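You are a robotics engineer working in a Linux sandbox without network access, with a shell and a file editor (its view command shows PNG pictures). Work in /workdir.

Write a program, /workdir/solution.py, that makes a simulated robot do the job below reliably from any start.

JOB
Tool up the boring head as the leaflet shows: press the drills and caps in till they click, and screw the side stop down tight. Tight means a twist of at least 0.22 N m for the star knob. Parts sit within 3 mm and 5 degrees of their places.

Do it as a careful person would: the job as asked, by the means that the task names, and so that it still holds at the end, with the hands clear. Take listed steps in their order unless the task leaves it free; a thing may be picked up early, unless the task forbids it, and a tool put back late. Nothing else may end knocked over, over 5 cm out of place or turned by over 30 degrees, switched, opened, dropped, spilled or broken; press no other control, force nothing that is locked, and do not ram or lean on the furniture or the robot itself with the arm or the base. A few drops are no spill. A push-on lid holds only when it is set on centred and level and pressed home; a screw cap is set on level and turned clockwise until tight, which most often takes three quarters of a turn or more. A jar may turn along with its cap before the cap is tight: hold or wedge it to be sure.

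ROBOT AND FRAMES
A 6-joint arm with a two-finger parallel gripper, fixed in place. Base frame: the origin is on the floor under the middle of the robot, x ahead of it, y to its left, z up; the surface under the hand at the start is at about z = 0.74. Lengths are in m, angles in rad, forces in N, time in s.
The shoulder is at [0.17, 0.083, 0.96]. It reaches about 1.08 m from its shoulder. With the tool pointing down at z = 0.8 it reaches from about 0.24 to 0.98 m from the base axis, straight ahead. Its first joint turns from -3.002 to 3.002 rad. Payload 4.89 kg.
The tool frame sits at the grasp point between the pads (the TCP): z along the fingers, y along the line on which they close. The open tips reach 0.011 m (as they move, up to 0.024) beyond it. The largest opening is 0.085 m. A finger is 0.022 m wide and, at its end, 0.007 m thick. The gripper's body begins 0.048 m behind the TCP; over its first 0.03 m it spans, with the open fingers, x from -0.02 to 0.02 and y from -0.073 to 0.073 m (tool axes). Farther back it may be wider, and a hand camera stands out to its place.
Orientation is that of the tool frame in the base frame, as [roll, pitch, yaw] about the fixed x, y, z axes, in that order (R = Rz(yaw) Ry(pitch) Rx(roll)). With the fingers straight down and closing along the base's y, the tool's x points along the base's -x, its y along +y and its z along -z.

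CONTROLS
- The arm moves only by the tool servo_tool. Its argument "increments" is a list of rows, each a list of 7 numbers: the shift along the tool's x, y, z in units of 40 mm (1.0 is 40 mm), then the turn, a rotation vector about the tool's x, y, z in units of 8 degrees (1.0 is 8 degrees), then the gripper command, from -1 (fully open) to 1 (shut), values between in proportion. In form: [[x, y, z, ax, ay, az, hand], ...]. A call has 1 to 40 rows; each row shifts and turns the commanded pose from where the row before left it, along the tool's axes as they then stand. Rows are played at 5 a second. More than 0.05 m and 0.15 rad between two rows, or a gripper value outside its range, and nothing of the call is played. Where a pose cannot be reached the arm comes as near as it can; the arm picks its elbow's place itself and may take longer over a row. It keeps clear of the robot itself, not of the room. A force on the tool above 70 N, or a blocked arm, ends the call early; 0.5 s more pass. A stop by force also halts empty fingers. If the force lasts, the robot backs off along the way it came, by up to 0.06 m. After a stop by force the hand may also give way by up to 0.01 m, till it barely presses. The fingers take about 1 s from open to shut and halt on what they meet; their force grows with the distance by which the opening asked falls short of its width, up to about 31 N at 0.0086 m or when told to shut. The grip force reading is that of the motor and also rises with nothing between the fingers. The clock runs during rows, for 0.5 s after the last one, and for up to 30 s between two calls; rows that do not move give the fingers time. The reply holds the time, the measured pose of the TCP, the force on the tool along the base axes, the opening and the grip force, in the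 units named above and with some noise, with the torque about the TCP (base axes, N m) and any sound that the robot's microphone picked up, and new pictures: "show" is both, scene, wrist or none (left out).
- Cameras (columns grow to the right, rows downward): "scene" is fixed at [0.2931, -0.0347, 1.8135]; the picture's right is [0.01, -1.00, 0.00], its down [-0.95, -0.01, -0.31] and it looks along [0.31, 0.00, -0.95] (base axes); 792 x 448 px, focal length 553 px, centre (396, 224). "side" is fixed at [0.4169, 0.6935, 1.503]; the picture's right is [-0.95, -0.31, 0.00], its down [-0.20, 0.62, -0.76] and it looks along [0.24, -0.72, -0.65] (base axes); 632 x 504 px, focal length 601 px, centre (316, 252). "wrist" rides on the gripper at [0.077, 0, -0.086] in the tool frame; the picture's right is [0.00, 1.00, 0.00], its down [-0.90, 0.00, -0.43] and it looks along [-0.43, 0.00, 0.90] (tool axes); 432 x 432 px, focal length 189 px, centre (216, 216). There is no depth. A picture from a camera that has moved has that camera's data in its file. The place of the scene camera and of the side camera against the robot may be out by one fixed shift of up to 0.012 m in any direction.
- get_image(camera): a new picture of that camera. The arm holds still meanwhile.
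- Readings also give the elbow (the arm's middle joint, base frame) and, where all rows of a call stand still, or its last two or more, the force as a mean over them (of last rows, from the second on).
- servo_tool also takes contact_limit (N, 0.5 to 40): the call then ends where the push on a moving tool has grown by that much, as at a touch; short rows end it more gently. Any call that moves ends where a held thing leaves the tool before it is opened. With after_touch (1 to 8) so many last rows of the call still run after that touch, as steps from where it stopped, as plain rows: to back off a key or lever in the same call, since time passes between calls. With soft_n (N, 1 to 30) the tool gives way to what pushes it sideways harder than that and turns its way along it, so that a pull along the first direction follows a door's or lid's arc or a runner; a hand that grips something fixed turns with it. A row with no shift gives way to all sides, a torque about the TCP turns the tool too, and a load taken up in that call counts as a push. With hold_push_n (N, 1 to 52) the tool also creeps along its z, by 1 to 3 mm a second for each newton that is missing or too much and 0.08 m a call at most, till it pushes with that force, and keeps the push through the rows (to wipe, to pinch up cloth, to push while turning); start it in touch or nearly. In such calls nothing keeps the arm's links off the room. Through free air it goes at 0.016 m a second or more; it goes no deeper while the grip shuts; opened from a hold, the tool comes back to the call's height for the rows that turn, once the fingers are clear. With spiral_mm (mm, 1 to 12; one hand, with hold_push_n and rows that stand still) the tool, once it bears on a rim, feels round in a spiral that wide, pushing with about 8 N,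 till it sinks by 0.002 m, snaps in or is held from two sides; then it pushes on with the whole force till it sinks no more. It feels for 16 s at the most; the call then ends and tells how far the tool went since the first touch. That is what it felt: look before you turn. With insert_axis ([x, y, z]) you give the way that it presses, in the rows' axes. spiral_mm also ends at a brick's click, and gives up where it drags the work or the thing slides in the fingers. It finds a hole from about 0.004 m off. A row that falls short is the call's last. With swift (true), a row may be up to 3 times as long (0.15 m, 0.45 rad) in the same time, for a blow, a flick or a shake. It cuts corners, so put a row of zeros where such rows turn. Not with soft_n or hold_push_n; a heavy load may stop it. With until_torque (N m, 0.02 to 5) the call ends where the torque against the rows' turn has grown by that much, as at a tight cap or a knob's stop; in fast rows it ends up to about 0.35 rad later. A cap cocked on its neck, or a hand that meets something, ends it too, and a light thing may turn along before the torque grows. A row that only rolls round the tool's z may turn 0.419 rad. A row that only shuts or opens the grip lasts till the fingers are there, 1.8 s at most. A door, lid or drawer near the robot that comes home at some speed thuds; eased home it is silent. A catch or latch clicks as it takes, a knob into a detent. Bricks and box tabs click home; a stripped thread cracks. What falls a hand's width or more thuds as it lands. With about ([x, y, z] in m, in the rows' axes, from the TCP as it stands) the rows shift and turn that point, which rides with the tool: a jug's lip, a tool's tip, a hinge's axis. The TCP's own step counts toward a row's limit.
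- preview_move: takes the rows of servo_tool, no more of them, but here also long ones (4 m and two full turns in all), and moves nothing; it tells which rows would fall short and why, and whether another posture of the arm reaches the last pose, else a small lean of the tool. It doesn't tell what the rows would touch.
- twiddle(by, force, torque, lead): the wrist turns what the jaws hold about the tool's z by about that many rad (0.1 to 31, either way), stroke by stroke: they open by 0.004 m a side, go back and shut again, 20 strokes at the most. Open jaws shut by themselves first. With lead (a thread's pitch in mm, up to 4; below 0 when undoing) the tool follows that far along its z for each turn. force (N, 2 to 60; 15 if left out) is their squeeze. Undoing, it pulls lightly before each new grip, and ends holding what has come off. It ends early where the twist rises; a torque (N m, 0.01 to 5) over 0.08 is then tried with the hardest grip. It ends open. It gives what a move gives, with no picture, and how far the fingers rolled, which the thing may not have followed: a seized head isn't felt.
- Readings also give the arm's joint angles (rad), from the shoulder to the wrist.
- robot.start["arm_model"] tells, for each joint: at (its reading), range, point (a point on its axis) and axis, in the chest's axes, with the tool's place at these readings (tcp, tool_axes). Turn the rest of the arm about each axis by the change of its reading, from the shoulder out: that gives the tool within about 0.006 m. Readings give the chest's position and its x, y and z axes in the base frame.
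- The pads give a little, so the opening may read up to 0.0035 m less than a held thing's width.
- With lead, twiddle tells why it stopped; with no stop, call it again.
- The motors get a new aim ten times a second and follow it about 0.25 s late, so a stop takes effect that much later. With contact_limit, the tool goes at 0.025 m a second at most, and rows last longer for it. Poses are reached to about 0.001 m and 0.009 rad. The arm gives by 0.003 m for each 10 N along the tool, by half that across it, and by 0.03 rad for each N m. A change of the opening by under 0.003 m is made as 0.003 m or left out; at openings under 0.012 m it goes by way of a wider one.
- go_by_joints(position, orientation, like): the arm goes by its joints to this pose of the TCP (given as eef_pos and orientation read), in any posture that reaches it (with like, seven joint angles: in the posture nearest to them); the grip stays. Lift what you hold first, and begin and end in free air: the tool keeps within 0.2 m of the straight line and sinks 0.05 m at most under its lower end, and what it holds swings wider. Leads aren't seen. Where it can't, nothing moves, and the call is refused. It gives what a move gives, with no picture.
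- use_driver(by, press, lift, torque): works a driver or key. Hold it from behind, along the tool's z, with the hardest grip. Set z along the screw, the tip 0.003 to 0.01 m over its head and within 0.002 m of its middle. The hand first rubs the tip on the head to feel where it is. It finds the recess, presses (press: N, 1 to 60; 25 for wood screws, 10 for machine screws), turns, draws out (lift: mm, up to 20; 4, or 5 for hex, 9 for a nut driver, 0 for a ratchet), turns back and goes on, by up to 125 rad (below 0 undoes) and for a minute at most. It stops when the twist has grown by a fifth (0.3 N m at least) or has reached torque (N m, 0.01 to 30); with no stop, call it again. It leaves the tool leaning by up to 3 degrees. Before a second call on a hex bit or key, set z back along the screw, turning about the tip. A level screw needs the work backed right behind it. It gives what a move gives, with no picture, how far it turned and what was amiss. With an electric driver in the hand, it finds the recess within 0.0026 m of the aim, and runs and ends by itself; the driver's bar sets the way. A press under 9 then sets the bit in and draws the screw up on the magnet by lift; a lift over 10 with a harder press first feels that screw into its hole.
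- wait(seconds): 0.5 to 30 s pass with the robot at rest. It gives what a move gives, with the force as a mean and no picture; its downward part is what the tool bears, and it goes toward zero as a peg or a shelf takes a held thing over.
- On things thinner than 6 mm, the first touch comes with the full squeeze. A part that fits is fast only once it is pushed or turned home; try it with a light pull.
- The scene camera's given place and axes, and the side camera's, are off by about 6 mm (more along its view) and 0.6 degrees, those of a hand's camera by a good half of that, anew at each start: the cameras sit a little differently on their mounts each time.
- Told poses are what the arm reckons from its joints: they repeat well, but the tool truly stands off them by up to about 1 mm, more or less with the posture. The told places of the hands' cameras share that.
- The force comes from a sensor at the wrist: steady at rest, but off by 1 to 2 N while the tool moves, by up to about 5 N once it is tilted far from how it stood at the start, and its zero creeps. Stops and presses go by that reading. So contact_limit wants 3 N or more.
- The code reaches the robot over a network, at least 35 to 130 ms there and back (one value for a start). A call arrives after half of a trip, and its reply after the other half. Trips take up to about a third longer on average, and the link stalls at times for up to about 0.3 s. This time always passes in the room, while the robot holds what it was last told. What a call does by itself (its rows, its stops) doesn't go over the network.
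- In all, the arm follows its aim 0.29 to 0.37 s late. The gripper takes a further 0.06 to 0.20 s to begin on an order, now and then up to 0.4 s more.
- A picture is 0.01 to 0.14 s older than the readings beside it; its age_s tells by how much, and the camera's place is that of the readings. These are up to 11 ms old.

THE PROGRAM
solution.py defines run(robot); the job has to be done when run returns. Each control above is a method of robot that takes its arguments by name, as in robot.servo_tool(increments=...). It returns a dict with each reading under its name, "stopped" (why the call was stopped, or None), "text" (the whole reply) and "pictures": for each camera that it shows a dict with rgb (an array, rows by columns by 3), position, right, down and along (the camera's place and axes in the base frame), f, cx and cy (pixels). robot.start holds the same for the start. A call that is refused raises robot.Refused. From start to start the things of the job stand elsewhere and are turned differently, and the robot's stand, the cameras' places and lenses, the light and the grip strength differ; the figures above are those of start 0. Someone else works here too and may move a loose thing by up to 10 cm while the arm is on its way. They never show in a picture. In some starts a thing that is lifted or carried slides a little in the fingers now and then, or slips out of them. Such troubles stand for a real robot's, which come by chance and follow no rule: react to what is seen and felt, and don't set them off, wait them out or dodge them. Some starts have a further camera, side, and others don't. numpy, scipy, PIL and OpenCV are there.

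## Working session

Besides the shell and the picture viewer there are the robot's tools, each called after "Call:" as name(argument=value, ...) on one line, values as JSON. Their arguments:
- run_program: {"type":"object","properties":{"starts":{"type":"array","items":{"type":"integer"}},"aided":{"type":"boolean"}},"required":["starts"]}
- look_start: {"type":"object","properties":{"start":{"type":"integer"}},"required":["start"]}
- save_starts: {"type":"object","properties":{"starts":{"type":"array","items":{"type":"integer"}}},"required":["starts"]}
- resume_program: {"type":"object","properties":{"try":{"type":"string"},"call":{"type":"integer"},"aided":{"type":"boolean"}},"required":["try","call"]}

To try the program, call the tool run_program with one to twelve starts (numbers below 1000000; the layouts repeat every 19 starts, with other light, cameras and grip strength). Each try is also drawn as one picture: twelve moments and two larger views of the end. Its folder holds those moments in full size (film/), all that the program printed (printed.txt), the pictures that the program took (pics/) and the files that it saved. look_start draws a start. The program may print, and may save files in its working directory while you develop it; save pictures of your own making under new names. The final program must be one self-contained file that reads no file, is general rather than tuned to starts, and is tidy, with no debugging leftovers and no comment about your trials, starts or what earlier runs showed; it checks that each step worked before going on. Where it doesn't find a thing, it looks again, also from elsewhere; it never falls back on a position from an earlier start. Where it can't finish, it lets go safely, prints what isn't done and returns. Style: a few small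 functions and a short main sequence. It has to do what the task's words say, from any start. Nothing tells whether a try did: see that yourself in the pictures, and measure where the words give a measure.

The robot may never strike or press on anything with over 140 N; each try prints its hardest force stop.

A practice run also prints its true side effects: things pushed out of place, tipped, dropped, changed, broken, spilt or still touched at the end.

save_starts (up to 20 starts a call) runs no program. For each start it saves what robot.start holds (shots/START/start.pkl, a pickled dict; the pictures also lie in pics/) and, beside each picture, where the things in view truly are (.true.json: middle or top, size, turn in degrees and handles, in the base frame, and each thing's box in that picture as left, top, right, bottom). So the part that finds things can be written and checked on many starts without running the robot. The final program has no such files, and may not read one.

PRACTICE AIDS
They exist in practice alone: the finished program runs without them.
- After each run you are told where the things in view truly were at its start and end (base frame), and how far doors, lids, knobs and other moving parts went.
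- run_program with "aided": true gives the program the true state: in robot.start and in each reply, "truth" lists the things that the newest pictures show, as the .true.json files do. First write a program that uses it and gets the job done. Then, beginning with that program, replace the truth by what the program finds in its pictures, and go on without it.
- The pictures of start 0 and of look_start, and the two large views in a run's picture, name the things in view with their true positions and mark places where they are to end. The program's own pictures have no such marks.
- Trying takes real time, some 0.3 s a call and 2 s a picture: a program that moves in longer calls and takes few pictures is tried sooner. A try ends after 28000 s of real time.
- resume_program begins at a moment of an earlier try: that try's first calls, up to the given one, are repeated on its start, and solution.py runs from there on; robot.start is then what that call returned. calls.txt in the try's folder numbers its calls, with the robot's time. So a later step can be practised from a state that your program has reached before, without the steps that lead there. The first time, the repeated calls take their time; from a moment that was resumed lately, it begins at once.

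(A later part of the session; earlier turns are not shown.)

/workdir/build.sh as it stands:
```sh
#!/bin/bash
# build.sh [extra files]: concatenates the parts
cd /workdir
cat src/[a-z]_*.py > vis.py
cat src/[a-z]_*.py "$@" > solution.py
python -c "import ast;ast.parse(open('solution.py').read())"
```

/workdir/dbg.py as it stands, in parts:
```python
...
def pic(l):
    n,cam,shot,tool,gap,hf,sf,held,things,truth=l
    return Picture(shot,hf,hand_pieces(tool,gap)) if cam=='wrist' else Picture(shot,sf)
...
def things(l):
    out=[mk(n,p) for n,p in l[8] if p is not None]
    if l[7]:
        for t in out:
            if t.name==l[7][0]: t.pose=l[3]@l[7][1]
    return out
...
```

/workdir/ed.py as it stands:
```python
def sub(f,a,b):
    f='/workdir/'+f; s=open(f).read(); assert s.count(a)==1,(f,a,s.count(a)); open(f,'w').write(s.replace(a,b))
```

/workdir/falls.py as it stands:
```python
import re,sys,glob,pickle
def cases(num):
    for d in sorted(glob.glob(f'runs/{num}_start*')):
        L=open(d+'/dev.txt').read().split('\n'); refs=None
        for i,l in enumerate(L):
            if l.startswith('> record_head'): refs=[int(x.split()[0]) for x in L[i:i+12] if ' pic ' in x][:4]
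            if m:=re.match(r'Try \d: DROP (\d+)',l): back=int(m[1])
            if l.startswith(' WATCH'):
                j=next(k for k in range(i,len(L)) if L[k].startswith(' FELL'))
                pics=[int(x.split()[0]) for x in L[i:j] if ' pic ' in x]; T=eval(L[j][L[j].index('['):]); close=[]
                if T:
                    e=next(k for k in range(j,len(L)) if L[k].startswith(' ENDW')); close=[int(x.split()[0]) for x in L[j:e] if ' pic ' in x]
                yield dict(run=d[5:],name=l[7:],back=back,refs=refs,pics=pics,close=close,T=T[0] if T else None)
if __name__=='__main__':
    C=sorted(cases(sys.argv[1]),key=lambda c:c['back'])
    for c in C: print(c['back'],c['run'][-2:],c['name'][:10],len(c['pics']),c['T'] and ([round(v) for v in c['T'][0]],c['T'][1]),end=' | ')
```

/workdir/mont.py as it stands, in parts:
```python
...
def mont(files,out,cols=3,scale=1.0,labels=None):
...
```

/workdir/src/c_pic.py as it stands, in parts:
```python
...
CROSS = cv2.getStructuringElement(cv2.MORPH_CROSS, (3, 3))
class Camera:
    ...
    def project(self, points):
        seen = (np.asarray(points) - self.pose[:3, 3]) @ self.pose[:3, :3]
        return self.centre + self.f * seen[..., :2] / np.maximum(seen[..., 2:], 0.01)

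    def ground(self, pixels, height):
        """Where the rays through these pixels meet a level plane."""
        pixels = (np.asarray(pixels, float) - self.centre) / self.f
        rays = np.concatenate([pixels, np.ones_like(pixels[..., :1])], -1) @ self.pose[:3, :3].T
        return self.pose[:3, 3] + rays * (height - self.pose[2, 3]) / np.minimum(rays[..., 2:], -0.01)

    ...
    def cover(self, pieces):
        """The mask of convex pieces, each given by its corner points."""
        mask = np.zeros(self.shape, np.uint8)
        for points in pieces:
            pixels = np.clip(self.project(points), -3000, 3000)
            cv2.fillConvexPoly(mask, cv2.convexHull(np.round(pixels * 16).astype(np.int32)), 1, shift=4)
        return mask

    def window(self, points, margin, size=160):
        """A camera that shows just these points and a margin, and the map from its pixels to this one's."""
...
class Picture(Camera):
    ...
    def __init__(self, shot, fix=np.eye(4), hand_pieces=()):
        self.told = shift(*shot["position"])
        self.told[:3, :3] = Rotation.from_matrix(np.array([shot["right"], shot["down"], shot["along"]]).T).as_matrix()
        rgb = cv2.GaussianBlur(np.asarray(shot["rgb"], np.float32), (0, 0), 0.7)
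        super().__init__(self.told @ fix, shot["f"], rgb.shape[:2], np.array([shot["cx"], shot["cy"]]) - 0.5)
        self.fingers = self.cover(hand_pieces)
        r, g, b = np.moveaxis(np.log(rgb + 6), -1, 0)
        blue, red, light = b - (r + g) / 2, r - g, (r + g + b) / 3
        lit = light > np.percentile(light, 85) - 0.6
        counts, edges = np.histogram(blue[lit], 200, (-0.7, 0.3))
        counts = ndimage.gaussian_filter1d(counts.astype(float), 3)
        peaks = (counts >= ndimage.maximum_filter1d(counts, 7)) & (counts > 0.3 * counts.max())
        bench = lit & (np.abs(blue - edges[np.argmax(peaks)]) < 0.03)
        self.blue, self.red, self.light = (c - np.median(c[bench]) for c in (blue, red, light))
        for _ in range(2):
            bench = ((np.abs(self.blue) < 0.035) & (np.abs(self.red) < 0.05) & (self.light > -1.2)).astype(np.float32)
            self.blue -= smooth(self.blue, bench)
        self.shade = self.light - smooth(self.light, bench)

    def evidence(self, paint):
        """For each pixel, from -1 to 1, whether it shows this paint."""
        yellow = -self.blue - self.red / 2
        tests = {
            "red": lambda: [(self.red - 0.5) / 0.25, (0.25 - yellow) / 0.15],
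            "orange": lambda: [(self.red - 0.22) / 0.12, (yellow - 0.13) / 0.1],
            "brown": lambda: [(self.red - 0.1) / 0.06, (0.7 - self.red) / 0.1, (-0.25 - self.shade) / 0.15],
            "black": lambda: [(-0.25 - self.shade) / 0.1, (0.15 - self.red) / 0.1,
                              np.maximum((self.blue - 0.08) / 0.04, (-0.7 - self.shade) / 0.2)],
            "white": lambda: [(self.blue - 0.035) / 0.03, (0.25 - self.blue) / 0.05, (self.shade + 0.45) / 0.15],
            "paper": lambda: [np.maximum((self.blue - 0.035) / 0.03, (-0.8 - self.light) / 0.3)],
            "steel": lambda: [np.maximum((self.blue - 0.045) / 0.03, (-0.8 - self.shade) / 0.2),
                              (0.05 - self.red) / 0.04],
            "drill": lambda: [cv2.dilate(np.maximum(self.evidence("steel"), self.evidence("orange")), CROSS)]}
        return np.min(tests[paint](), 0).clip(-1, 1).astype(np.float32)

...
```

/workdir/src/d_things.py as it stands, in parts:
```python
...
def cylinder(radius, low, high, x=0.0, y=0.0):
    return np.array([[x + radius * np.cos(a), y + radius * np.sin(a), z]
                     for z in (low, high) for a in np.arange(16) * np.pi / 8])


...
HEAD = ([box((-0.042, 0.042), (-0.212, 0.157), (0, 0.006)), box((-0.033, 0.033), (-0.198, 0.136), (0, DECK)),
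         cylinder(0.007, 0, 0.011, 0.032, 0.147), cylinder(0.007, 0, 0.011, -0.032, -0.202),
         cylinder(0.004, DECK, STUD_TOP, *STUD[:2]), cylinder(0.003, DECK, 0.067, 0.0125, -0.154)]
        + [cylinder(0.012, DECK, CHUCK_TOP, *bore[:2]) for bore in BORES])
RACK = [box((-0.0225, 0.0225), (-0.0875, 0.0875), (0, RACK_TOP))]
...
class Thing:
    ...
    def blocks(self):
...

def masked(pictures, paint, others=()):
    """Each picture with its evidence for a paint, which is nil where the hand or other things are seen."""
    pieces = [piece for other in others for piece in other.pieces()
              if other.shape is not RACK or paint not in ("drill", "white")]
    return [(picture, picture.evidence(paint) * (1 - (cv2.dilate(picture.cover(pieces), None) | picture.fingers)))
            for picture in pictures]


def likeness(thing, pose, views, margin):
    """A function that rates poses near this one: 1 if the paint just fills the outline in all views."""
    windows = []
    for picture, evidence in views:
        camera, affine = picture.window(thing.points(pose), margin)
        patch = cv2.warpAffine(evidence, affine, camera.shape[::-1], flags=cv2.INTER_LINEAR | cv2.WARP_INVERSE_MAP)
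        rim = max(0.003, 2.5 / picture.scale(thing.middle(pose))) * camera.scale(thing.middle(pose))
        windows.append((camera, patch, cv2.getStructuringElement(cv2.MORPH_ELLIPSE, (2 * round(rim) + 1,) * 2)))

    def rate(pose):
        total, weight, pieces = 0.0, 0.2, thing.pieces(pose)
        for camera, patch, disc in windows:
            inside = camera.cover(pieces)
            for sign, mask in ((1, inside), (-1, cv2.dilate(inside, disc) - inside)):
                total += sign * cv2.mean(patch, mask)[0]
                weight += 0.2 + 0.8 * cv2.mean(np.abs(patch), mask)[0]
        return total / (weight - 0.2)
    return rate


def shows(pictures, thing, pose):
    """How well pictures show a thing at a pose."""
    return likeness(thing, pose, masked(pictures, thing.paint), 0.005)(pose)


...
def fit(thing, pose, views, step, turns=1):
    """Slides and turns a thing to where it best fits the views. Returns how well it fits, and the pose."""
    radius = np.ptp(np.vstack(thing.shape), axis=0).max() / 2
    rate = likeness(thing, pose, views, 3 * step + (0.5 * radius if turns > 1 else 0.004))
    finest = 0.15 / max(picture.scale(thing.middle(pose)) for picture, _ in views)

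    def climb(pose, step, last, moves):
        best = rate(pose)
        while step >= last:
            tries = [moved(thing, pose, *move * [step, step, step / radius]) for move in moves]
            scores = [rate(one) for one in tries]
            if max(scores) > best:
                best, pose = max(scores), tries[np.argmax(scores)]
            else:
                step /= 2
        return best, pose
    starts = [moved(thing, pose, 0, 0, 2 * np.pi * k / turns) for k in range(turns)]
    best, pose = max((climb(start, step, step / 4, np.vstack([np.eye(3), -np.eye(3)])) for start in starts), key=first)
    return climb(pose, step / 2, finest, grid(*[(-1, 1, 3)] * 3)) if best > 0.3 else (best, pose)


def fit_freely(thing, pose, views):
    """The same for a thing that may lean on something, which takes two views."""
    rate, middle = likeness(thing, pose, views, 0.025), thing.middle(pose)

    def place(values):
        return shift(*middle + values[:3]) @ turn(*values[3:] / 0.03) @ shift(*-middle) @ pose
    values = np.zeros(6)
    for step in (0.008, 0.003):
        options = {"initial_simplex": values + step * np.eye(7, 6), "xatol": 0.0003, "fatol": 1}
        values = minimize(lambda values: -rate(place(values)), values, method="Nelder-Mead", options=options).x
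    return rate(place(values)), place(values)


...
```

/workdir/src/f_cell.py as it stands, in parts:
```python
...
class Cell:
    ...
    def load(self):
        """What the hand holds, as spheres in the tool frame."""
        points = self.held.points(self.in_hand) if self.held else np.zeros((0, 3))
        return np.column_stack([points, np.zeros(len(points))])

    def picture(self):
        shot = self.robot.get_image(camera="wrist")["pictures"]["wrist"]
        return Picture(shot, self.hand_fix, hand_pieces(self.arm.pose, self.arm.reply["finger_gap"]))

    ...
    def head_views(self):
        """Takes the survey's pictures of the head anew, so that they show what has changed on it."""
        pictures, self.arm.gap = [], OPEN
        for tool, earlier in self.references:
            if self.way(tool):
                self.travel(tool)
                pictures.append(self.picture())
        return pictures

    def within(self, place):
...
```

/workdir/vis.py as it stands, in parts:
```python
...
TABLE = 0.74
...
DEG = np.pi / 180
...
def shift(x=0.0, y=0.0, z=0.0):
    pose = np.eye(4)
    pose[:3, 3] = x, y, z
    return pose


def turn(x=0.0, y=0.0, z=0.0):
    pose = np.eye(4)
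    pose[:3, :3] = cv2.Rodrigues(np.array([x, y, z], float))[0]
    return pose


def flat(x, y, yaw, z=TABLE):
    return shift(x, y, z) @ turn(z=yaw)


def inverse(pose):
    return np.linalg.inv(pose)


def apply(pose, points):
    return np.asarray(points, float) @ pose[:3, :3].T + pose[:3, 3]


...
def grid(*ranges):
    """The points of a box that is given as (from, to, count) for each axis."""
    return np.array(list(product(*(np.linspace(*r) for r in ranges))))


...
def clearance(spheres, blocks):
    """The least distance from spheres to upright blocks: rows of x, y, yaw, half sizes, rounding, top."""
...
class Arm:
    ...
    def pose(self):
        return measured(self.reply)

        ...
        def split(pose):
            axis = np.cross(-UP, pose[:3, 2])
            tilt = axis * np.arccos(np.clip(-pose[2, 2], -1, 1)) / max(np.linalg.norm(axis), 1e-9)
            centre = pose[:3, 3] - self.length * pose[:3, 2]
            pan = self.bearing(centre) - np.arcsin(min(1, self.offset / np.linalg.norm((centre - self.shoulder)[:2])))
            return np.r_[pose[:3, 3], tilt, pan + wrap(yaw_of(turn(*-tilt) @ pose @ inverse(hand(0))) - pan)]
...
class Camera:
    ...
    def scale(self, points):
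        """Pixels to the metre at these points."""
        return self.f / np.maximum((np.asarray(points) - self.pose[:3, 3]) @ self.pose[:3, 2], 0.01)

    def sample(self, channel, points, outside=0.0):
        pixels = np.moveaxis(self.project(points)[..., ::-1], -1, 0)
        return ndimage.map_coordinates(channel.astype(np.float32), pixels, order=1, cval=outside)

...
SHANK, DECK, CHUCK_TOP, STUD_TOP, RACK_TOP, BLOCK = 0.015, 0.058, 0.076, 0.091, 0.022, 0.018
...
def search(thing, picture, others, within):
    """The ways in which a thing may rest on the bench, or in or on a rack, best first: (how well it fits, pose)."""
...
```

```bash
cd /workdir
cat slips.py | head -30; python slips.py 012 013 014 015 017 018 019 2>&1 | cut -c1-200 | head -50; cat exp_drop.py | head -40
```

```text
import sys,re,glob,pickle
from vis import *
for d in sorted(sum([glob.glob(f'runs/{r}_start*') for r in sys.argv[1:]],[])):
    T=open(d+'/dev.txt').read(); m=re.search(r'< survey \[(.*?)\] (\S+)',T)
    if not m: continue
    h=np.array(m.group(1).split(),float); H=flat(h[0],h[1],float(m.group(2))*DEG); out=[]; name=''
    for l in T.split('\n'):
        if l.startswith('> take'): name=''.join(w[0] for w in l.split()[2:])
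        if 'left the tool' in l and l.startswith('  ') and 'p=' in l:
            p=np.array(eval(re.search(r'p=(\[.*?\])',l).group(1))); out.append(name+str(np.round(apply(inverse(H),p)*1e3).astype(int).tolist()).replace(' ',''))
    print(d[5:],T.count('> take'),' '.join(out))
012_start0 13 
012_start1 15 mod[-70,54,151] tbd[-69,-58,147] sc[-30,-50,155]
012_start11 14 
012_start16 13 
012_start2 12 
012_start3 14 tbd[-63,91,155] ss[-205,21,91]
012_start6 13 tbd[-38,-336,84]
012_start9 14 mbd[23,349,86] mbd[-42,323,87]
Traceback (most recent call last):
  File "/workdir/slips.py", line 4, in <module>
    T=open(d+'/dev.txt').read(); m=re.search(r'< survey \[(.*?)\] (\S+)',T)
      ~~~~^^^^^^^^^^^^^^
FileNotFoundError: [Errno 2] No such file or directory: 'runs/013_start16/dev.txt'
def run(robot):
    cell = Cell(robot); arm = cell.arm
    parts = survey(cell)
    rng = np.random.default_rng(int(cell.head.pose[0, 3] * 1e6))
    H = cell.head.pose
    jobs = [("star knob", spins(H @ shift(*STUD[:2], STUD_TOP))), ("side stop", [H @ shift(*STUD)])]
    jobs += [(n, spins(H @ shift(*BORES[c - 1] - SHANK * UP))) for n, _, c in LEAFLET[:8]]
    for name, goals in jobs:
        part = parts[name]
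        try:
            earlier = locate(cell, part)
            move, last = next_move(cell, part, goals, MOST_LEAN)
            globals()["still_there"] = lambda *a: True
            take(cell, part, move, earlier)
            path = cell.way(raised(move.goal @ move.grip, HOVER))
            k = rng.integers(2, len(path) + 1)
            rows = []
            for i, pose in enumerate(path[:k + 2]):
                step, arm.aim = inverse(arm.aim) @ pose, pose
                rows.append(np.r_[step[:3, 3] / 0.04, Rotation.from_matrix(step[:3, :3]).as_rotvec() / (8 * DEG), 1 if i < k - 1 else 1 - 2 * (move.width + 0.01) / OPEN].tolist())
            arm.note(robot.servo_tool(increments=rows[-40:])); arm.gap = move.width + 0.01
            arm.aim = arm.pose; cell.held = None; part.pose = None
            rise(arm, 0.08); robot.wait(seconds=2)
            here = arm.pose[:3, 3] * [1, 1, 0] + (TABLE + 0.14) * UP
            cell.look(here, arm.bearing(here), 0, 0.13)
            T = [t for t in robot.get_image(camera="scene")["truth"] + arm.reply["truth"] if t["name"] == name or name[-3:] == "cap" == t["name"][-3:]]
            t = min(T, key=lambda t: distance(np.array(t["centre"]), here))
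            print("DROP", name, k, len(path), _mm(apply(inverse(H), here)[:2]), "->", _mm(apply(inverse(H), t["centre"])), t["tilt"], t["yaw"])
            c = np.array(t["centre"])
            cell.look(c, arm.bearing(c), 0, 0.17)
            if "drill" not in name: cell.look(c, arm.bearing(c) + 1, 0.6, 0.17)
            cell.add(Thing("junk", [cylinder(0.04, 0, max(0.03, c[2] - TABLE + (0.04 if t["tilt"] < 60 else 0.01)))], None, flat(*c[:2], 0)))
        except (Trouble, ValueError, TypeError) as e:
            print("X", name, e); cell.held = None; arm.aim = arm.pose; arm.grip(0.06); rise(arm, 0.08)
    for p in cell.overviews(): pass
```

```bash
cd /workdir && cat > slips.py <<'E'
# natural slips: where the tool was (head frame, mm) -> where the part truly ended
import sys,re,glob,pickle,os
from vis import *
for d in sorted(sum([glob.glob(f'runs/{r}_start*') for r in sys.argv[1:]],[])):
    if not os.path.exists(d+'/dev.txt'): continue
    T=open(d+'/dev.txt').read(); m=re.search(r'< survey \[(.*?)\] (\S+)',T)
    if not m: continue
    h=np.array(m.group(1).split(),float); H=flat(h[0],h[1],float(m.group(2))*DEG); out=[]; name=''; log=None
    f=lambda p:str(np.round(apply(inverse(H),p)*1e3).astype(int).tolist()).replace(' ','')
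    lines=T.split('\n')
    for i,l in enumerate(lines):
        if l.startswith('> take'): name=l[7:]
        if 'left the tool' in l and l.startswith('  ') and 'p=' in l:
            p=np.array(eval(re.search(r'p=(\[.*?\])',l).group(1))); n=int(l.split()[0])
            e=next((x for x in lines[i:i+120] if x.startswith('< settle') or x.startswith('< locate')),'')
            mm=re.search(r'array\(\[(.*?)\]\), (\d+)',e)
            out.append(''.join(w[0] for w in name.split())+f(p)+'->'+(f(np.array(eval(mm[1])))+mm[2] if mm else '?'))
    if out: print(d[5:],T.count('> take'),' '.join(out))
E
python slips.py 017 018 019 021; grep -h DROP runs/016_start*/dev.txt | grep -E "thin|medium" | sed 's/DROP //; s/ drill//' | awk '{printf "%s | ", $0}' | sed 's/\.[0-9]//g; s/, /,/g; s/orange/o/g; s/black/b/g; s/medium/m/g'
```

```text
017_start0 15 mbd[-110,-58,79]->[-114,51,10]90 mbd[-182,209,57]->[-165,194,10]90 mbd[-162,180,86]->[-159,188,10]90 fc[-169,-118,89]->[-84,-109,10]90 sc[-158,167,73]->?
017_start1 17 mod[-64,-280,89]->[-60,-304,10]90 mbd[-111,304,97]->[-74,306,10]90
017_start11 15 mbd[-50,-80,135]->[-159,-113,10]90 fc[-169,211,59]->[-129,207,10]90
017_start3 15 sc[-110,-289,77]->[-122,-355,10]90
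017_start6 18 mbd[-169,201,79]->[-130,208,10]90 sk[-169,-213,72]->[-99,-245,16]180
017_start9 22 sc[-110,-162,82]->[-88,-103,10]90
018_start14 10 ss[79,-118,137]->[80,-122,14]0
019_start21 20 tod[-109,-129,87]->[-76,-56,10]93
019_start23 19 mod[25,-280,79]->[-51,-296,10]90 mod[-169,42,56]->[-171,39,10]90 tod[-110,174,81]->[-193,197,10]90 tod[-111,0,73]->[-169,54,10]90
019_start29 20 tbd[-191,212,24]->[103,-44,10]90 fc[-42,-19,127]->?
021_start41 31 fc[0,41,133]->[-173,-6,10]90
021_start43 18 tod[-65,-38,48]->[-184,79,10]90
021_start44 23 sc[-109,-145,78]->[-119,-140,10]19
021_start45 28 tbd[-110,158,96]->[-154,71,10]93 tod[22,224,81]->[-100,-150,10]90 fc[-138,-163,75]->[-183,37,10]90 ss[-179,281,55]->[-178,275,14]0
021_start47 24 tbd[-110,-72,80]->[-85,-66,10]90 ss[-234,-184,126]->[-221,-124,23]90 sk[-110,-175,130]->[-109,-177,16]0
m o 10 13 [-0,79] -> [-4,51,81] 108 74 | m b 4 17 [18,232] -> [8,265,31] 90 -64 | thin b 15 22 [-69,-32] -> [-65,-43,9] 90 18 | m o 11 14 [-2,79] -> [55,77,8] 90 -5 | m b 9 31 [-47,191] -> [-529,284,-732] 90 97 | thin o 25 25 [1,19] -> [-103,-85,11] 81 61 | thin b 3 16 [-44,-261] -> [-13,-278,8] 90 6 | m o 14 14 [0,79] -> [-125,130,8] 90 35 | m b 9 18 [-61,24] -> [-52,55,9] 87 24 | thin o 4 9 [8,85] -> [76,182,8] 90 141 | thin b 9 16 [-64,-61] -> [-86,-64,7] 90 117 | m o 15 18 [-0,80] -> [-3,198,8] 90 -140 | m b 18 18 [-2,-79] -> [-129,-68,9] 90 -96 | thin b 19 22 [-0,-16] -> [-113,-77,12] 82 168 | m o 6 17 [14,-136] -> [-35,-278,9] 90 -23 | m b 18 18 [-1,-79] -> [97,-85,9] 90 17 | thin o 8 9 [-0,15] -> [153,121,9] 90 -162 | thin b 14 16 [-1,-16] -> [-83,-25,9] 90 -79 | m o 2 14 [23,-243] -> [24,-280,44] 0 -91 | m b 5 15 [16,193] -> [-24,290,8] 90 -103 | thin o 6 9 [0,15] -> [45,829,-731] 90 -157 | thin b 2 13 [23,-325] -> [25,-364,44] 0 -33 |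 m o 8 16 [11,-69] -> [186,-27,9] 90 -17 | m b 15 27 [-59,41] -> [-641,-313,-730] 90 -160 | thin o 3 23 [22,192] -> [27,243,31] 89 -15 | thin b 3 22 [-44,-298] -> [-44,-292,9] 90 -179 | m o 12 16 [0,80] -> [191,78,9] 90 -78 | m b 5 24 [18,264] -> [24,324,60] 0 -77 | thin o 14 15 [0,16] -> [87,91,9] 90 -140 | thin b 7 16 [-59,-124] -> [-53,-112,9] 90 179 | m o 4 33 [22,-242] -> [22,-260,60] 0 -57 | m b 14 18 [-35,-76] -> [-55,-158,9] 90 -171 | thin o 7 9 [-0,15] -> [184,16,9] 90 -172 | thin b 2 16 [-42,-300] -> [-208,-434,9] 90 -139 | m o 8 17 [11,-64] -> [120,-132,9] 90 12 | m b 5 18 [-48,174] -> [-41,236,9] 90 -3 | thin o 8 9 [0,15] -> [-167,12,9] 90 121 | thin b 11 16 [1,-16] -> [52,-47,9] 90 11 | m o 7 18 [12,-99] -> [167,112,9] 90 48 | m b 4 30 [-43,261] -> [-52,272,9] 90 -28 | thin o 7 20 [12,139] -> [-53,168,13] 80 98 | thin b 14 22 [-66,-68] -> [-54,-77,9] 90 172 | m o 5 14 [15,-135] -> [31,-247,22] 73 -134 | m b 10 15 [4,-1] -> [203,59,8] 90 -177 | thin o 8 9 [-0,15] -> [-6,30,103] 33 -62 | 
```

```bash
cd /workdir && python - <<'E'
from ed import sub
sub('src/c_pic.py','''    def evidence(self, paint):''','''    def compare(self, earlier, height):
        """Notes for each pixel, from -1 to 1, whether it differs from a picture taken earlier at nearly this pose."""
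        corners = np.float32(grid((0.3, 0.7, 2), (0.3, 0.7, 2)) * self.shape)
        warp = cv2.getPerspectiveTransform(np.float32(earlier.project(self.ground(corners, height))), corners)
        old, new = (np.dstack([one.blue / 0.05, one.red / 0.06, one.light / 0.3]) for one in (earlier, self))
        old = cv2.warpPerspective(old, warp, self.shape[::-1])
        excess = np.maximum(new - cv2.dilate(old, CROSS), cv2.erode(old, CROSS) - new).max(2)
        self.changes = np.clip((excess + np.abs(new - old).max(2)) / 2 - 1, -1, 1).astype(np.float32)

    def evidence(self, paint):''')
sub('src/c_pic.py','self.fingers = self.cover(hand_pieces)','self.fingers, self.changes = self.cover(hand_pieces), 0.0')
sub('src/f_cell.py','''                pictures.append(self.picture())
''','''                pictures.append(self.picture())
                pictures[-1].compare(earlier, TABLE + DECK)
''')
E
./build.sh && cat > t_fall.py <<'E'
from dbg import *
import falls, functools
@functools.lru_cache(2)
def log(run): return load(run)
def get(c):
    L=log(c['run']); P=[pic(L[n]) for n in c['pics']]
    for p,r in zip(P,c['refs']): p.compare(pic(L[r]),TABLE+DECK)
    T=things(L[c['pics'][0]]); return P,[pic(L[n]) for n in c['close']],T,L
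def near(c): return c['T'] and abs(c['T'][0][0])<85 and -250<c['T'][0][1]<200 and c['T'][0][2]>0
CASES=[c for c in falls.cases('021') if near(c)]
if __name__=='__main__':
    ims=[];lab=[]
    for i in map(int,sys.argv[1:]):
        c=CASES[i]; P,C,T,L=get(c); H=T[0].pose; m=apply(H,np.array(c['T'][0])/1e3)
        for p,n in zip(P,c['pics']):
            cam,aff=p.window(np.array([m]),0.06,190); w=lambda a: cv2.warpAffine(a,aff,(190,190),flags=cv2.INTER_LINEAR|cv2.WARP_INVERSE_MAP)
            ims+=[cv2.convertScaleAbs(w(L[n][2]['rgb'][:,:,::-1].copy()),alpha=1.2),cv2.cvtColor(((w(p.changes*(1-p.fingers))+1)*127).astype(np.uint8),cv2.COLOR_GRAY2BGR)]; lab+=[f"{i} {c['name']}",'']
    mont.mont(ims,'v/a.png',8,1.0,lab)
    if len(sys.argv)==1:
        for i,c in enumerate(CASES): print(i,c['run'][-2:],c['name'],c['T'])
E
python -c "
from t_fall import *
for i,c in enumerate(CASES): print(i,c['run'][-2:],c['name'],[round(v) for v in c['T'][0]],c['T'][1],end=' | ')"
```

```text
0 40 thick black drill [-1, 112, 101] 0 | 1 40 medium black drill [-18, -95, 68] 89 | 2 40 second cap [-62, -46, 16] 0 | 3 40 side stop [-69, -169, 14] 0 | 4 41 thick orange drill [-54, -111, 39] 0 | 5 42 medium orange drill [-24, 79, 95] 0 | 6 42 medium black drill [-79, -145, 8] 90 | 7 42 first cap [-67, 49, 8] 90 | 8 43 thick orange drill [-65, -38, 7] 93 | 9 43 first cap [-70, 43, 8] 90 | 10 43 side stop [-77, -181, 12] 0 | 11 44 medium orange drill [-69, 121, 8] 90 | 12 44 medium black drill [-13, -93, 65] 90 | 13 44 thin black drill [-15, -15, 94] 19 | 14 45 thin black drill [-10, -30, 66] 90 | 15 45 first cap [-79, -61, 15] 180 | 16 45 second cap [-23, -49, 73] 0 | 17 46 thick black drill [-52, 164, 7] 93 | 18 46 medium black drill [-48, -78, 37] 0 | 19 46 thin orange drill [-72, -22, 8] 90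 | 20 46 second cap [-67, -82, 8] 90 | 21 46 star knob [1, -234, 12] 69 | 22 47 medium orange drill [-11, 95, 67] 90 | 23 47 thin orange drill [-10, 0, 68] 90 | 24 48 first cap [-31, 48, 73] 0 | 25 48 second cap [-7, -43, 85] 91 | 26 48 side stop [-62, -213, 11] 164 | 27 49 thick orange drill [-73, 97, 8] 93 | 28 49 medium black drill [-74, -155, 9] 90 | 29 49 first cap [-24, 49, 73] 0 | 30 49 second cap [-81, -24, 9] 90 | 
```

```bash
cd /workdir && python t_fall.py 1 5 13 16 18 23 25
```

```text
(no output)
```

View /workdir/v/a.png

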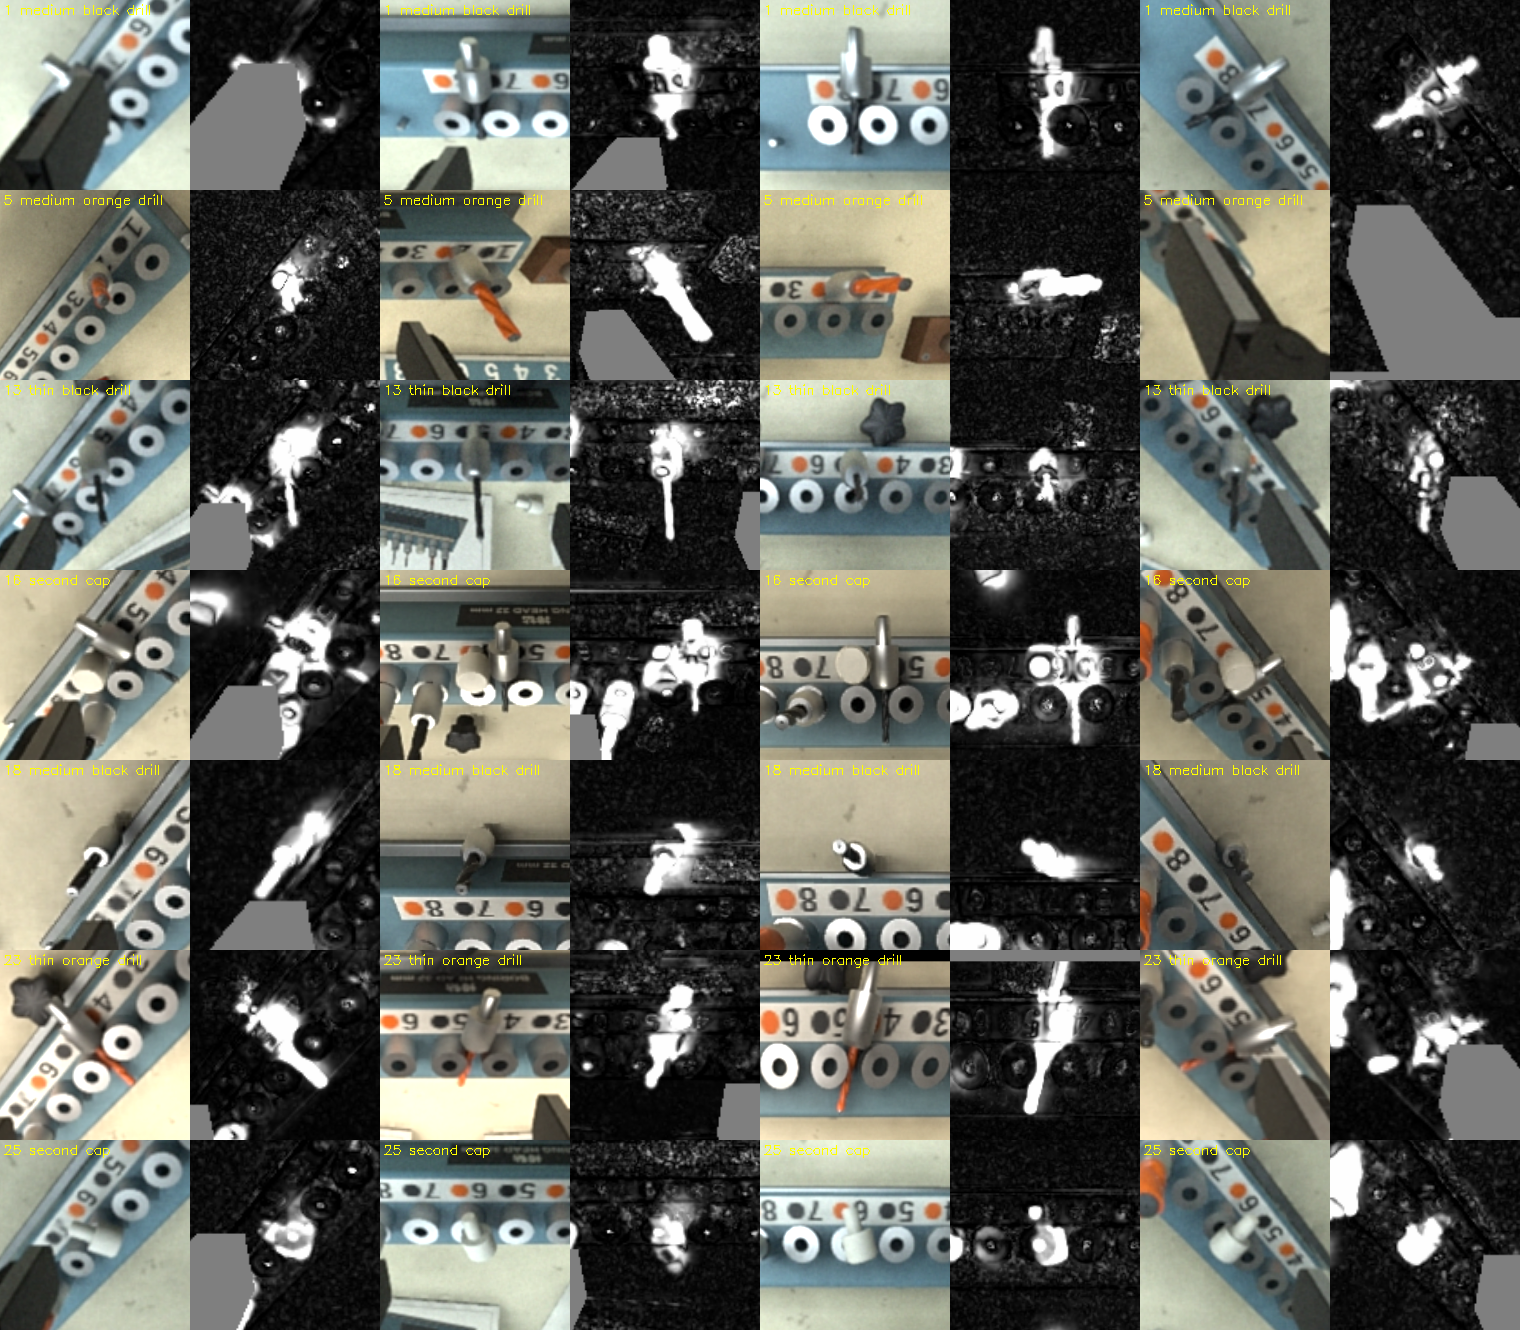

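```bash
cd /workdir && python - <<'E'
from ed import sub
sub('src/d_things.py','''def masked(pictures, paint, others=()):
    """Each picture with its evidence for a paint, which is nil where the hand or other things are seen."""
    pieces = [piece for other in others for piece in other.pieces()
              if other.shape is not RACK or paint not in ("drill", "white")]
    return [(picture, picture.evidence(paint) * (1 - (cv2.dilate(picture.cover(pieces), None) | picture.fingers)))
            for picture in pictures]
''','''def masked(pictures, paint, others=()):
    """Each picture with its evidence for a paint, which is nil where the hand or other things are seen.
    Where the head is seen, what has changed on it counts instead."""
    heads = [other for other in others if other.shape is HEAD]
    rest = [other for other in others if other not in heads]
    rest = [other for other in rest if other.shape is not RACK or paint not in ("drill", "white")]
    views = []
    for picture in pictures:
        head, hidden = (cv2.dilate(picture.cover(piece for thing in things for piece in thing.pieces()), None)
                        for things in (heads, rest))
        evidence = np.where(head, picture.changes, picture.evidence(paint)) * (1 - (hidden | picture.fingers))
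        views.append((picture, np.float32(evidence)))
    return views
''')
sub('src/d_things.py','''def fit_freely(thing, pose, views):
    """The same for a thing that may lean on something, which takes two views."""
    rate, middle = likeness(thing, pose, views, 0.025), thing.middle(pose)

    def place(values):
        return shift(*middle + values[:3]) @ turn(*values[3:] / 0.03) @ shift(*-middle) @ pose
    values = np.zeros(6)
    for step in (0.008, 0.003):
        options = {"initial_simplex": values + step * np.eye(7, 6), "xatol": 0.0003, "fatol": 1}
        values = minimize(lambda values: -rate(place(values)), values, method="Nelder-Mead", options=options).x
    return rate(place(values)), place(values)
''','''def fit_freely(thing, centre, views, blocks):
    """Fits a thing whose handle is near a point, in any attitude in which it touches one of the blocks.
    It takes several views. Returns the likely poses, best first: (how well it fits, pose)."""
    attitudes = [turn(*spin) for spin in Rotation.random(300, np.random.default_rng(0)).as_rotvec()]
    poses = [shift(*centre) @ one @ shift(*-thing.shape[thing.handle].mean(0)) for one in attitudes]
    rate = likeness(thing, np.vstack([thing.points(pose) for pose in poses]), views, 0.015)
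    radius = np.ptp(np.vstack(thing.shape), axis=0).max() / 2

    def merit(pose):
        points = thing.points(pose)
        gap = clearance(np.column_stack([points, np.zeros(len(points))]), blocks)
        return rate(pose) - 20 * max(abs(gap) - 0.001, 0)

    def refine(pose, step):
        def place(values):
            return shift(*centre + values[:3]) @ turn(*values[3:] / radius) @ shift(*-centre) @ pose
        options = {"initial_simplex": step * np.eye(7, 6), "xatol": step / 10, "fatol": 1}
        result = minimize(lambda values: -merit(place(values)), np.zeros(6), method="Nelder-Mead", options=options)
        return -result.fun, place(result.x)
    found = [(rate(pose), pose) for pose in poses]
    for count, step in ((12, 0.008), (5, 0.005), (3, 0.002)):
        found = [refine(pose, step) for _, pose in distinct(found)[:count]]
    return distinct(found)


def distinct(found):
    """Rated poses, best first, without those that point nearly as a better one does."""
    kept = []
    for score, pose in sorted(found, key=first, reverse=True):
        if all(pose[:3, 2] @ other[:3, 2] < 0.9 for _, other in kept):
            kept.append((score, pose))
    return kept


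def densest(views, points):
    """The point that lies deepest in the paint of all views."""
    return points[np.argmax(sum(picture.sample(cv2.GaussianBlur(evidence, (0, 0), 4), points, -1)
                                for picture, evidence in views))]
''')
sub('src/d_things.py','''def likeness(thing, pose, views, margin):
    """A function that rates poses near this one: 1 if the paint just fills the outline in all views."""
    windows = []
    for picture, evidence in views:
        camera, affine = picture.window(thing.points(pose), margin)
        patch = cv2.warpAffine(evidence, affine, camera.shape[::-1], flags=cv2.INTER_LINEAR | cv2.WARP_INVERSE_MAP)
        rim = max(0.003, 2.5 / picture.scale(thing.middle(pose))) * camera.scale(thing.middle(pose))
''','''def likeness(thing, points, views, margin):
    """A function that rates poses of a thing near these points: 1 if the paint just fills its outline in all views."""
    windows = []
    for picture, evidence in views:
        camera, affine = picture.window(points, margin)
        patch = cv2.warpAffine(evidence, affine, camera.shape[::-1], flags=cv2.INTER_LINEAR | cv2.WARP_INVERSE_MAP)
        rim = max(0.003, 2.5 / picture.scale(points.mean(0))) * camera.scale(points.mean(0))
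''')
sub('src/d_things.py','likeness(thing, pose, masked(pictures, thing.paint), 0.005)','likeness(thing, thing.points(pose), masked(pictures, thing.paint), 0.005)')
sub('src/d_things.py','rate = likeness(thing, pose, views, 3 * step','rate = likeness(thing, thing.points(pose), views, 3 * step')
E
./build.sh && cat > t_free.py <<'E'
from t_fall import *
import time
from multiprocessing import Pool
def one(i):
    c=CASES[i]; P,C,T,L=get(c); H=T[0].pose; part=mk(c['name']); t0=time.time()
    others=[t for t in T if t.name!=c['name']]
    for t in others:
        if t.name=='junk': t.shape=[cylinder(0.016,0.05 if abs(apply(inverse(H),t.pose[:3,3])[0])<0.035 else 0,0.085 if abs(apply(inverse(H),t.pose[:3,3])[0])<0.035 else 0.02)]
    B=np.array([[0,0,0,3,3,0,TABLE]]+[r for t in others if t.name!='junk' for r in t.blocks()])
    V=masked(P,part.paint,others)
    centre=densest(V,apply(H,grid((-0.09,0.09,46),(-0.25,0.2,113),(0.008,0.1,24))))
    V+=masked(C[:int(sys.argv[1])],part.paint,others)
    F=fit_freely(part,centre,V,B); s,p=F[0]
    e=apply(inverse(H),part.middle(p))*1e3-c['T'][0]
    return f"{i} {c['name'][:12]:12} {s:.2f}/{F[1][0] if len(F)>1 else 0:.2f} err {np.round(e).astype(int)} tilt {np.arccos(p[2,2])/DEG:.0f}/{c['T'][1]} {time.time()-t0:.0f}s"+(' ***' if np.linalg.norm(e)>3.5 or abs(np.arccos(p[2,2])/DEG-c['T'][1])>12 else '')
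if __name__=='__main__':
    cv2.setNumThreads(1)
    with Pool(2) as p: print('\n'.join(p.map(one,[int(a) for a in sys.argv[2:]] or range(len(CASES)),4)))
E
time OMP_NUM_THREADS=1 python t_free.py 0
```

```text
0 thick black  0.54/0.52 err [ 0 -1 13] tilt 0/0 2s ***
1 medium black 0.54/0.38 err [ 1  0 -1] tilt 87/89 2s
2 second cap   0.79/0.59 err [ 1 -2  1] tilt 6/0 2s
3 side stop    0.85/0.80 err [3 0 1] tilt 3/0 2s
4 thick orange 0.65/0.63 err [2 0 2] tilt 175/0 1s ***
5 medium orang 0.62/0.48 err [0 3 2] tilt 6/0 2s ***
6 medium black 0.81/0.61 err [1 1 0] tilt 95/90 2s
7 first cap    0.90/0.84 err [1 0 2] tilt 94/90 2s
8 thick orange 0.80/0.69 err [ 1 -1  2] tilt 95/93 2s
9 first cap    0.88/0.85 err [0 1 2] tilt 95/90 3s
10 side stop    0.88/0.82 err [0 1 2] tilt 5/0 2s
11 medium orang 0.75/0.50 err [2 0 0] tilt 93/90 2s
12 medium black 0.36/0.32 err [ 1 13  1] tilt 86/90 2s ***
13 thin black d 0.52/0.51 err [ -8   0 -24] tilt 162/19 2s ***
14 thin black d 0.56/0.51 err [-65 -27 -30] tilt 19/90 2s ***
15 first cap    0.73/0.70 err [0 0 2] tilt 173/180 2s
16 second cap   0.47/0.47 err [ 3 -5  1] tilt 119/0 2s ***
17 thick black  0.78/0.74 err [2 0 2] tilt 97/93 2s
18 medium black 0.61/0.55 err [ 2 -1  7] tilt 3/0 2s ***
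19 thin orange  0.79/0.59 err [2 0 0] tilt 91/90 2s
20 second cap   0.71/0.70 err [2 0 5] tilt 107/90 2s ***
21 star knob    0.39/0.38 err [-9 18 38] tilt 129/69 3s ***
22 medium orang 0.50/0.44 err [-1  0  1] tilt 86/90 2s
23 thin orange  0.44/0.44 err [-25   5  -3] tilt 104/90 2s ***
24 first cap    0.64/0.51 err [-2  0  1] tilt 4/0 2s
25 second cap   0.69/0.63 err [0 1 1] tilt 94/91 2s
26 side stop    0.84/0.75 err [0 0 0] tilt 161/164 2s
27 thick orange 0.86/0.72 err [1 0 2] tilt 91/93 2s
28 medium black 0.80/0.61 err [ 2  1 -1] tilt 94/90 2s
29 first cap    0.55/0.52 err [ 1 -1  2] tilt 10/0 2s
30 second cap   0.87/0.71 err [1 0 2] tilt 94/90 2s
real	0m37.473s
user	1m12.172s
sys	0m0.931s
```

```bash
cd /workdir && python - <<'E'
s=open('t_free.py').read()
s=s.replace('''    return f"{i} {c''','''    ims=[]; m=apply(H,np.array(c['T'][0])/1e3)
    for (q,ev),n in zip(V,c['pics']):
        cam,aff=q.window(np.array([m]),0.06,180); w=lambda a: cv2.warpAffine(a,aff,(180,180),flags=cv2.INTER_LINEAR|cv2.WARP_INVERSE_MAP)
        g=cv2.cvtColor(((w(ev)+1)*127).astype(np.uint8),cv2.COLOR_GRAY2BGR)
        for pc in part.pieces(p): cv2.drawContours(g,cv2.findContours(cam.cover([pc]),cv2.RETR_LIST,cv2.CHAIN_APPROX_NONE)[0],-1,(0,0,255),1)
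        ims+=[cv2.convertScaleAbs(w(L[n][2]['rgb'][:,:,::-1].copy()),alpha=1.2),g]
    cv2.putText(ims[0],str(i),(3,14),0,0.5,(0,255,255),1); cv2.imwrite(f'v/f{i}.png',np.hstack(ims))
    return f"{i} {c''')
open('t_free.py','w').write(s)
E
cat > stack.py <<'E'
import cv2,sys,numpy as np
cv2.imwrite('v/a.png',np.vstack([cv2.imread(f'v/f{i}.png') for i in sys.argv[1:]]))
E
OMP_NUM_THREADS=1 python t_free.py 0 0 4 12 13 20 21 23 >/dev/null; python stack.py 0 4 12 13 20 21 23
```

```text
(no output)
```

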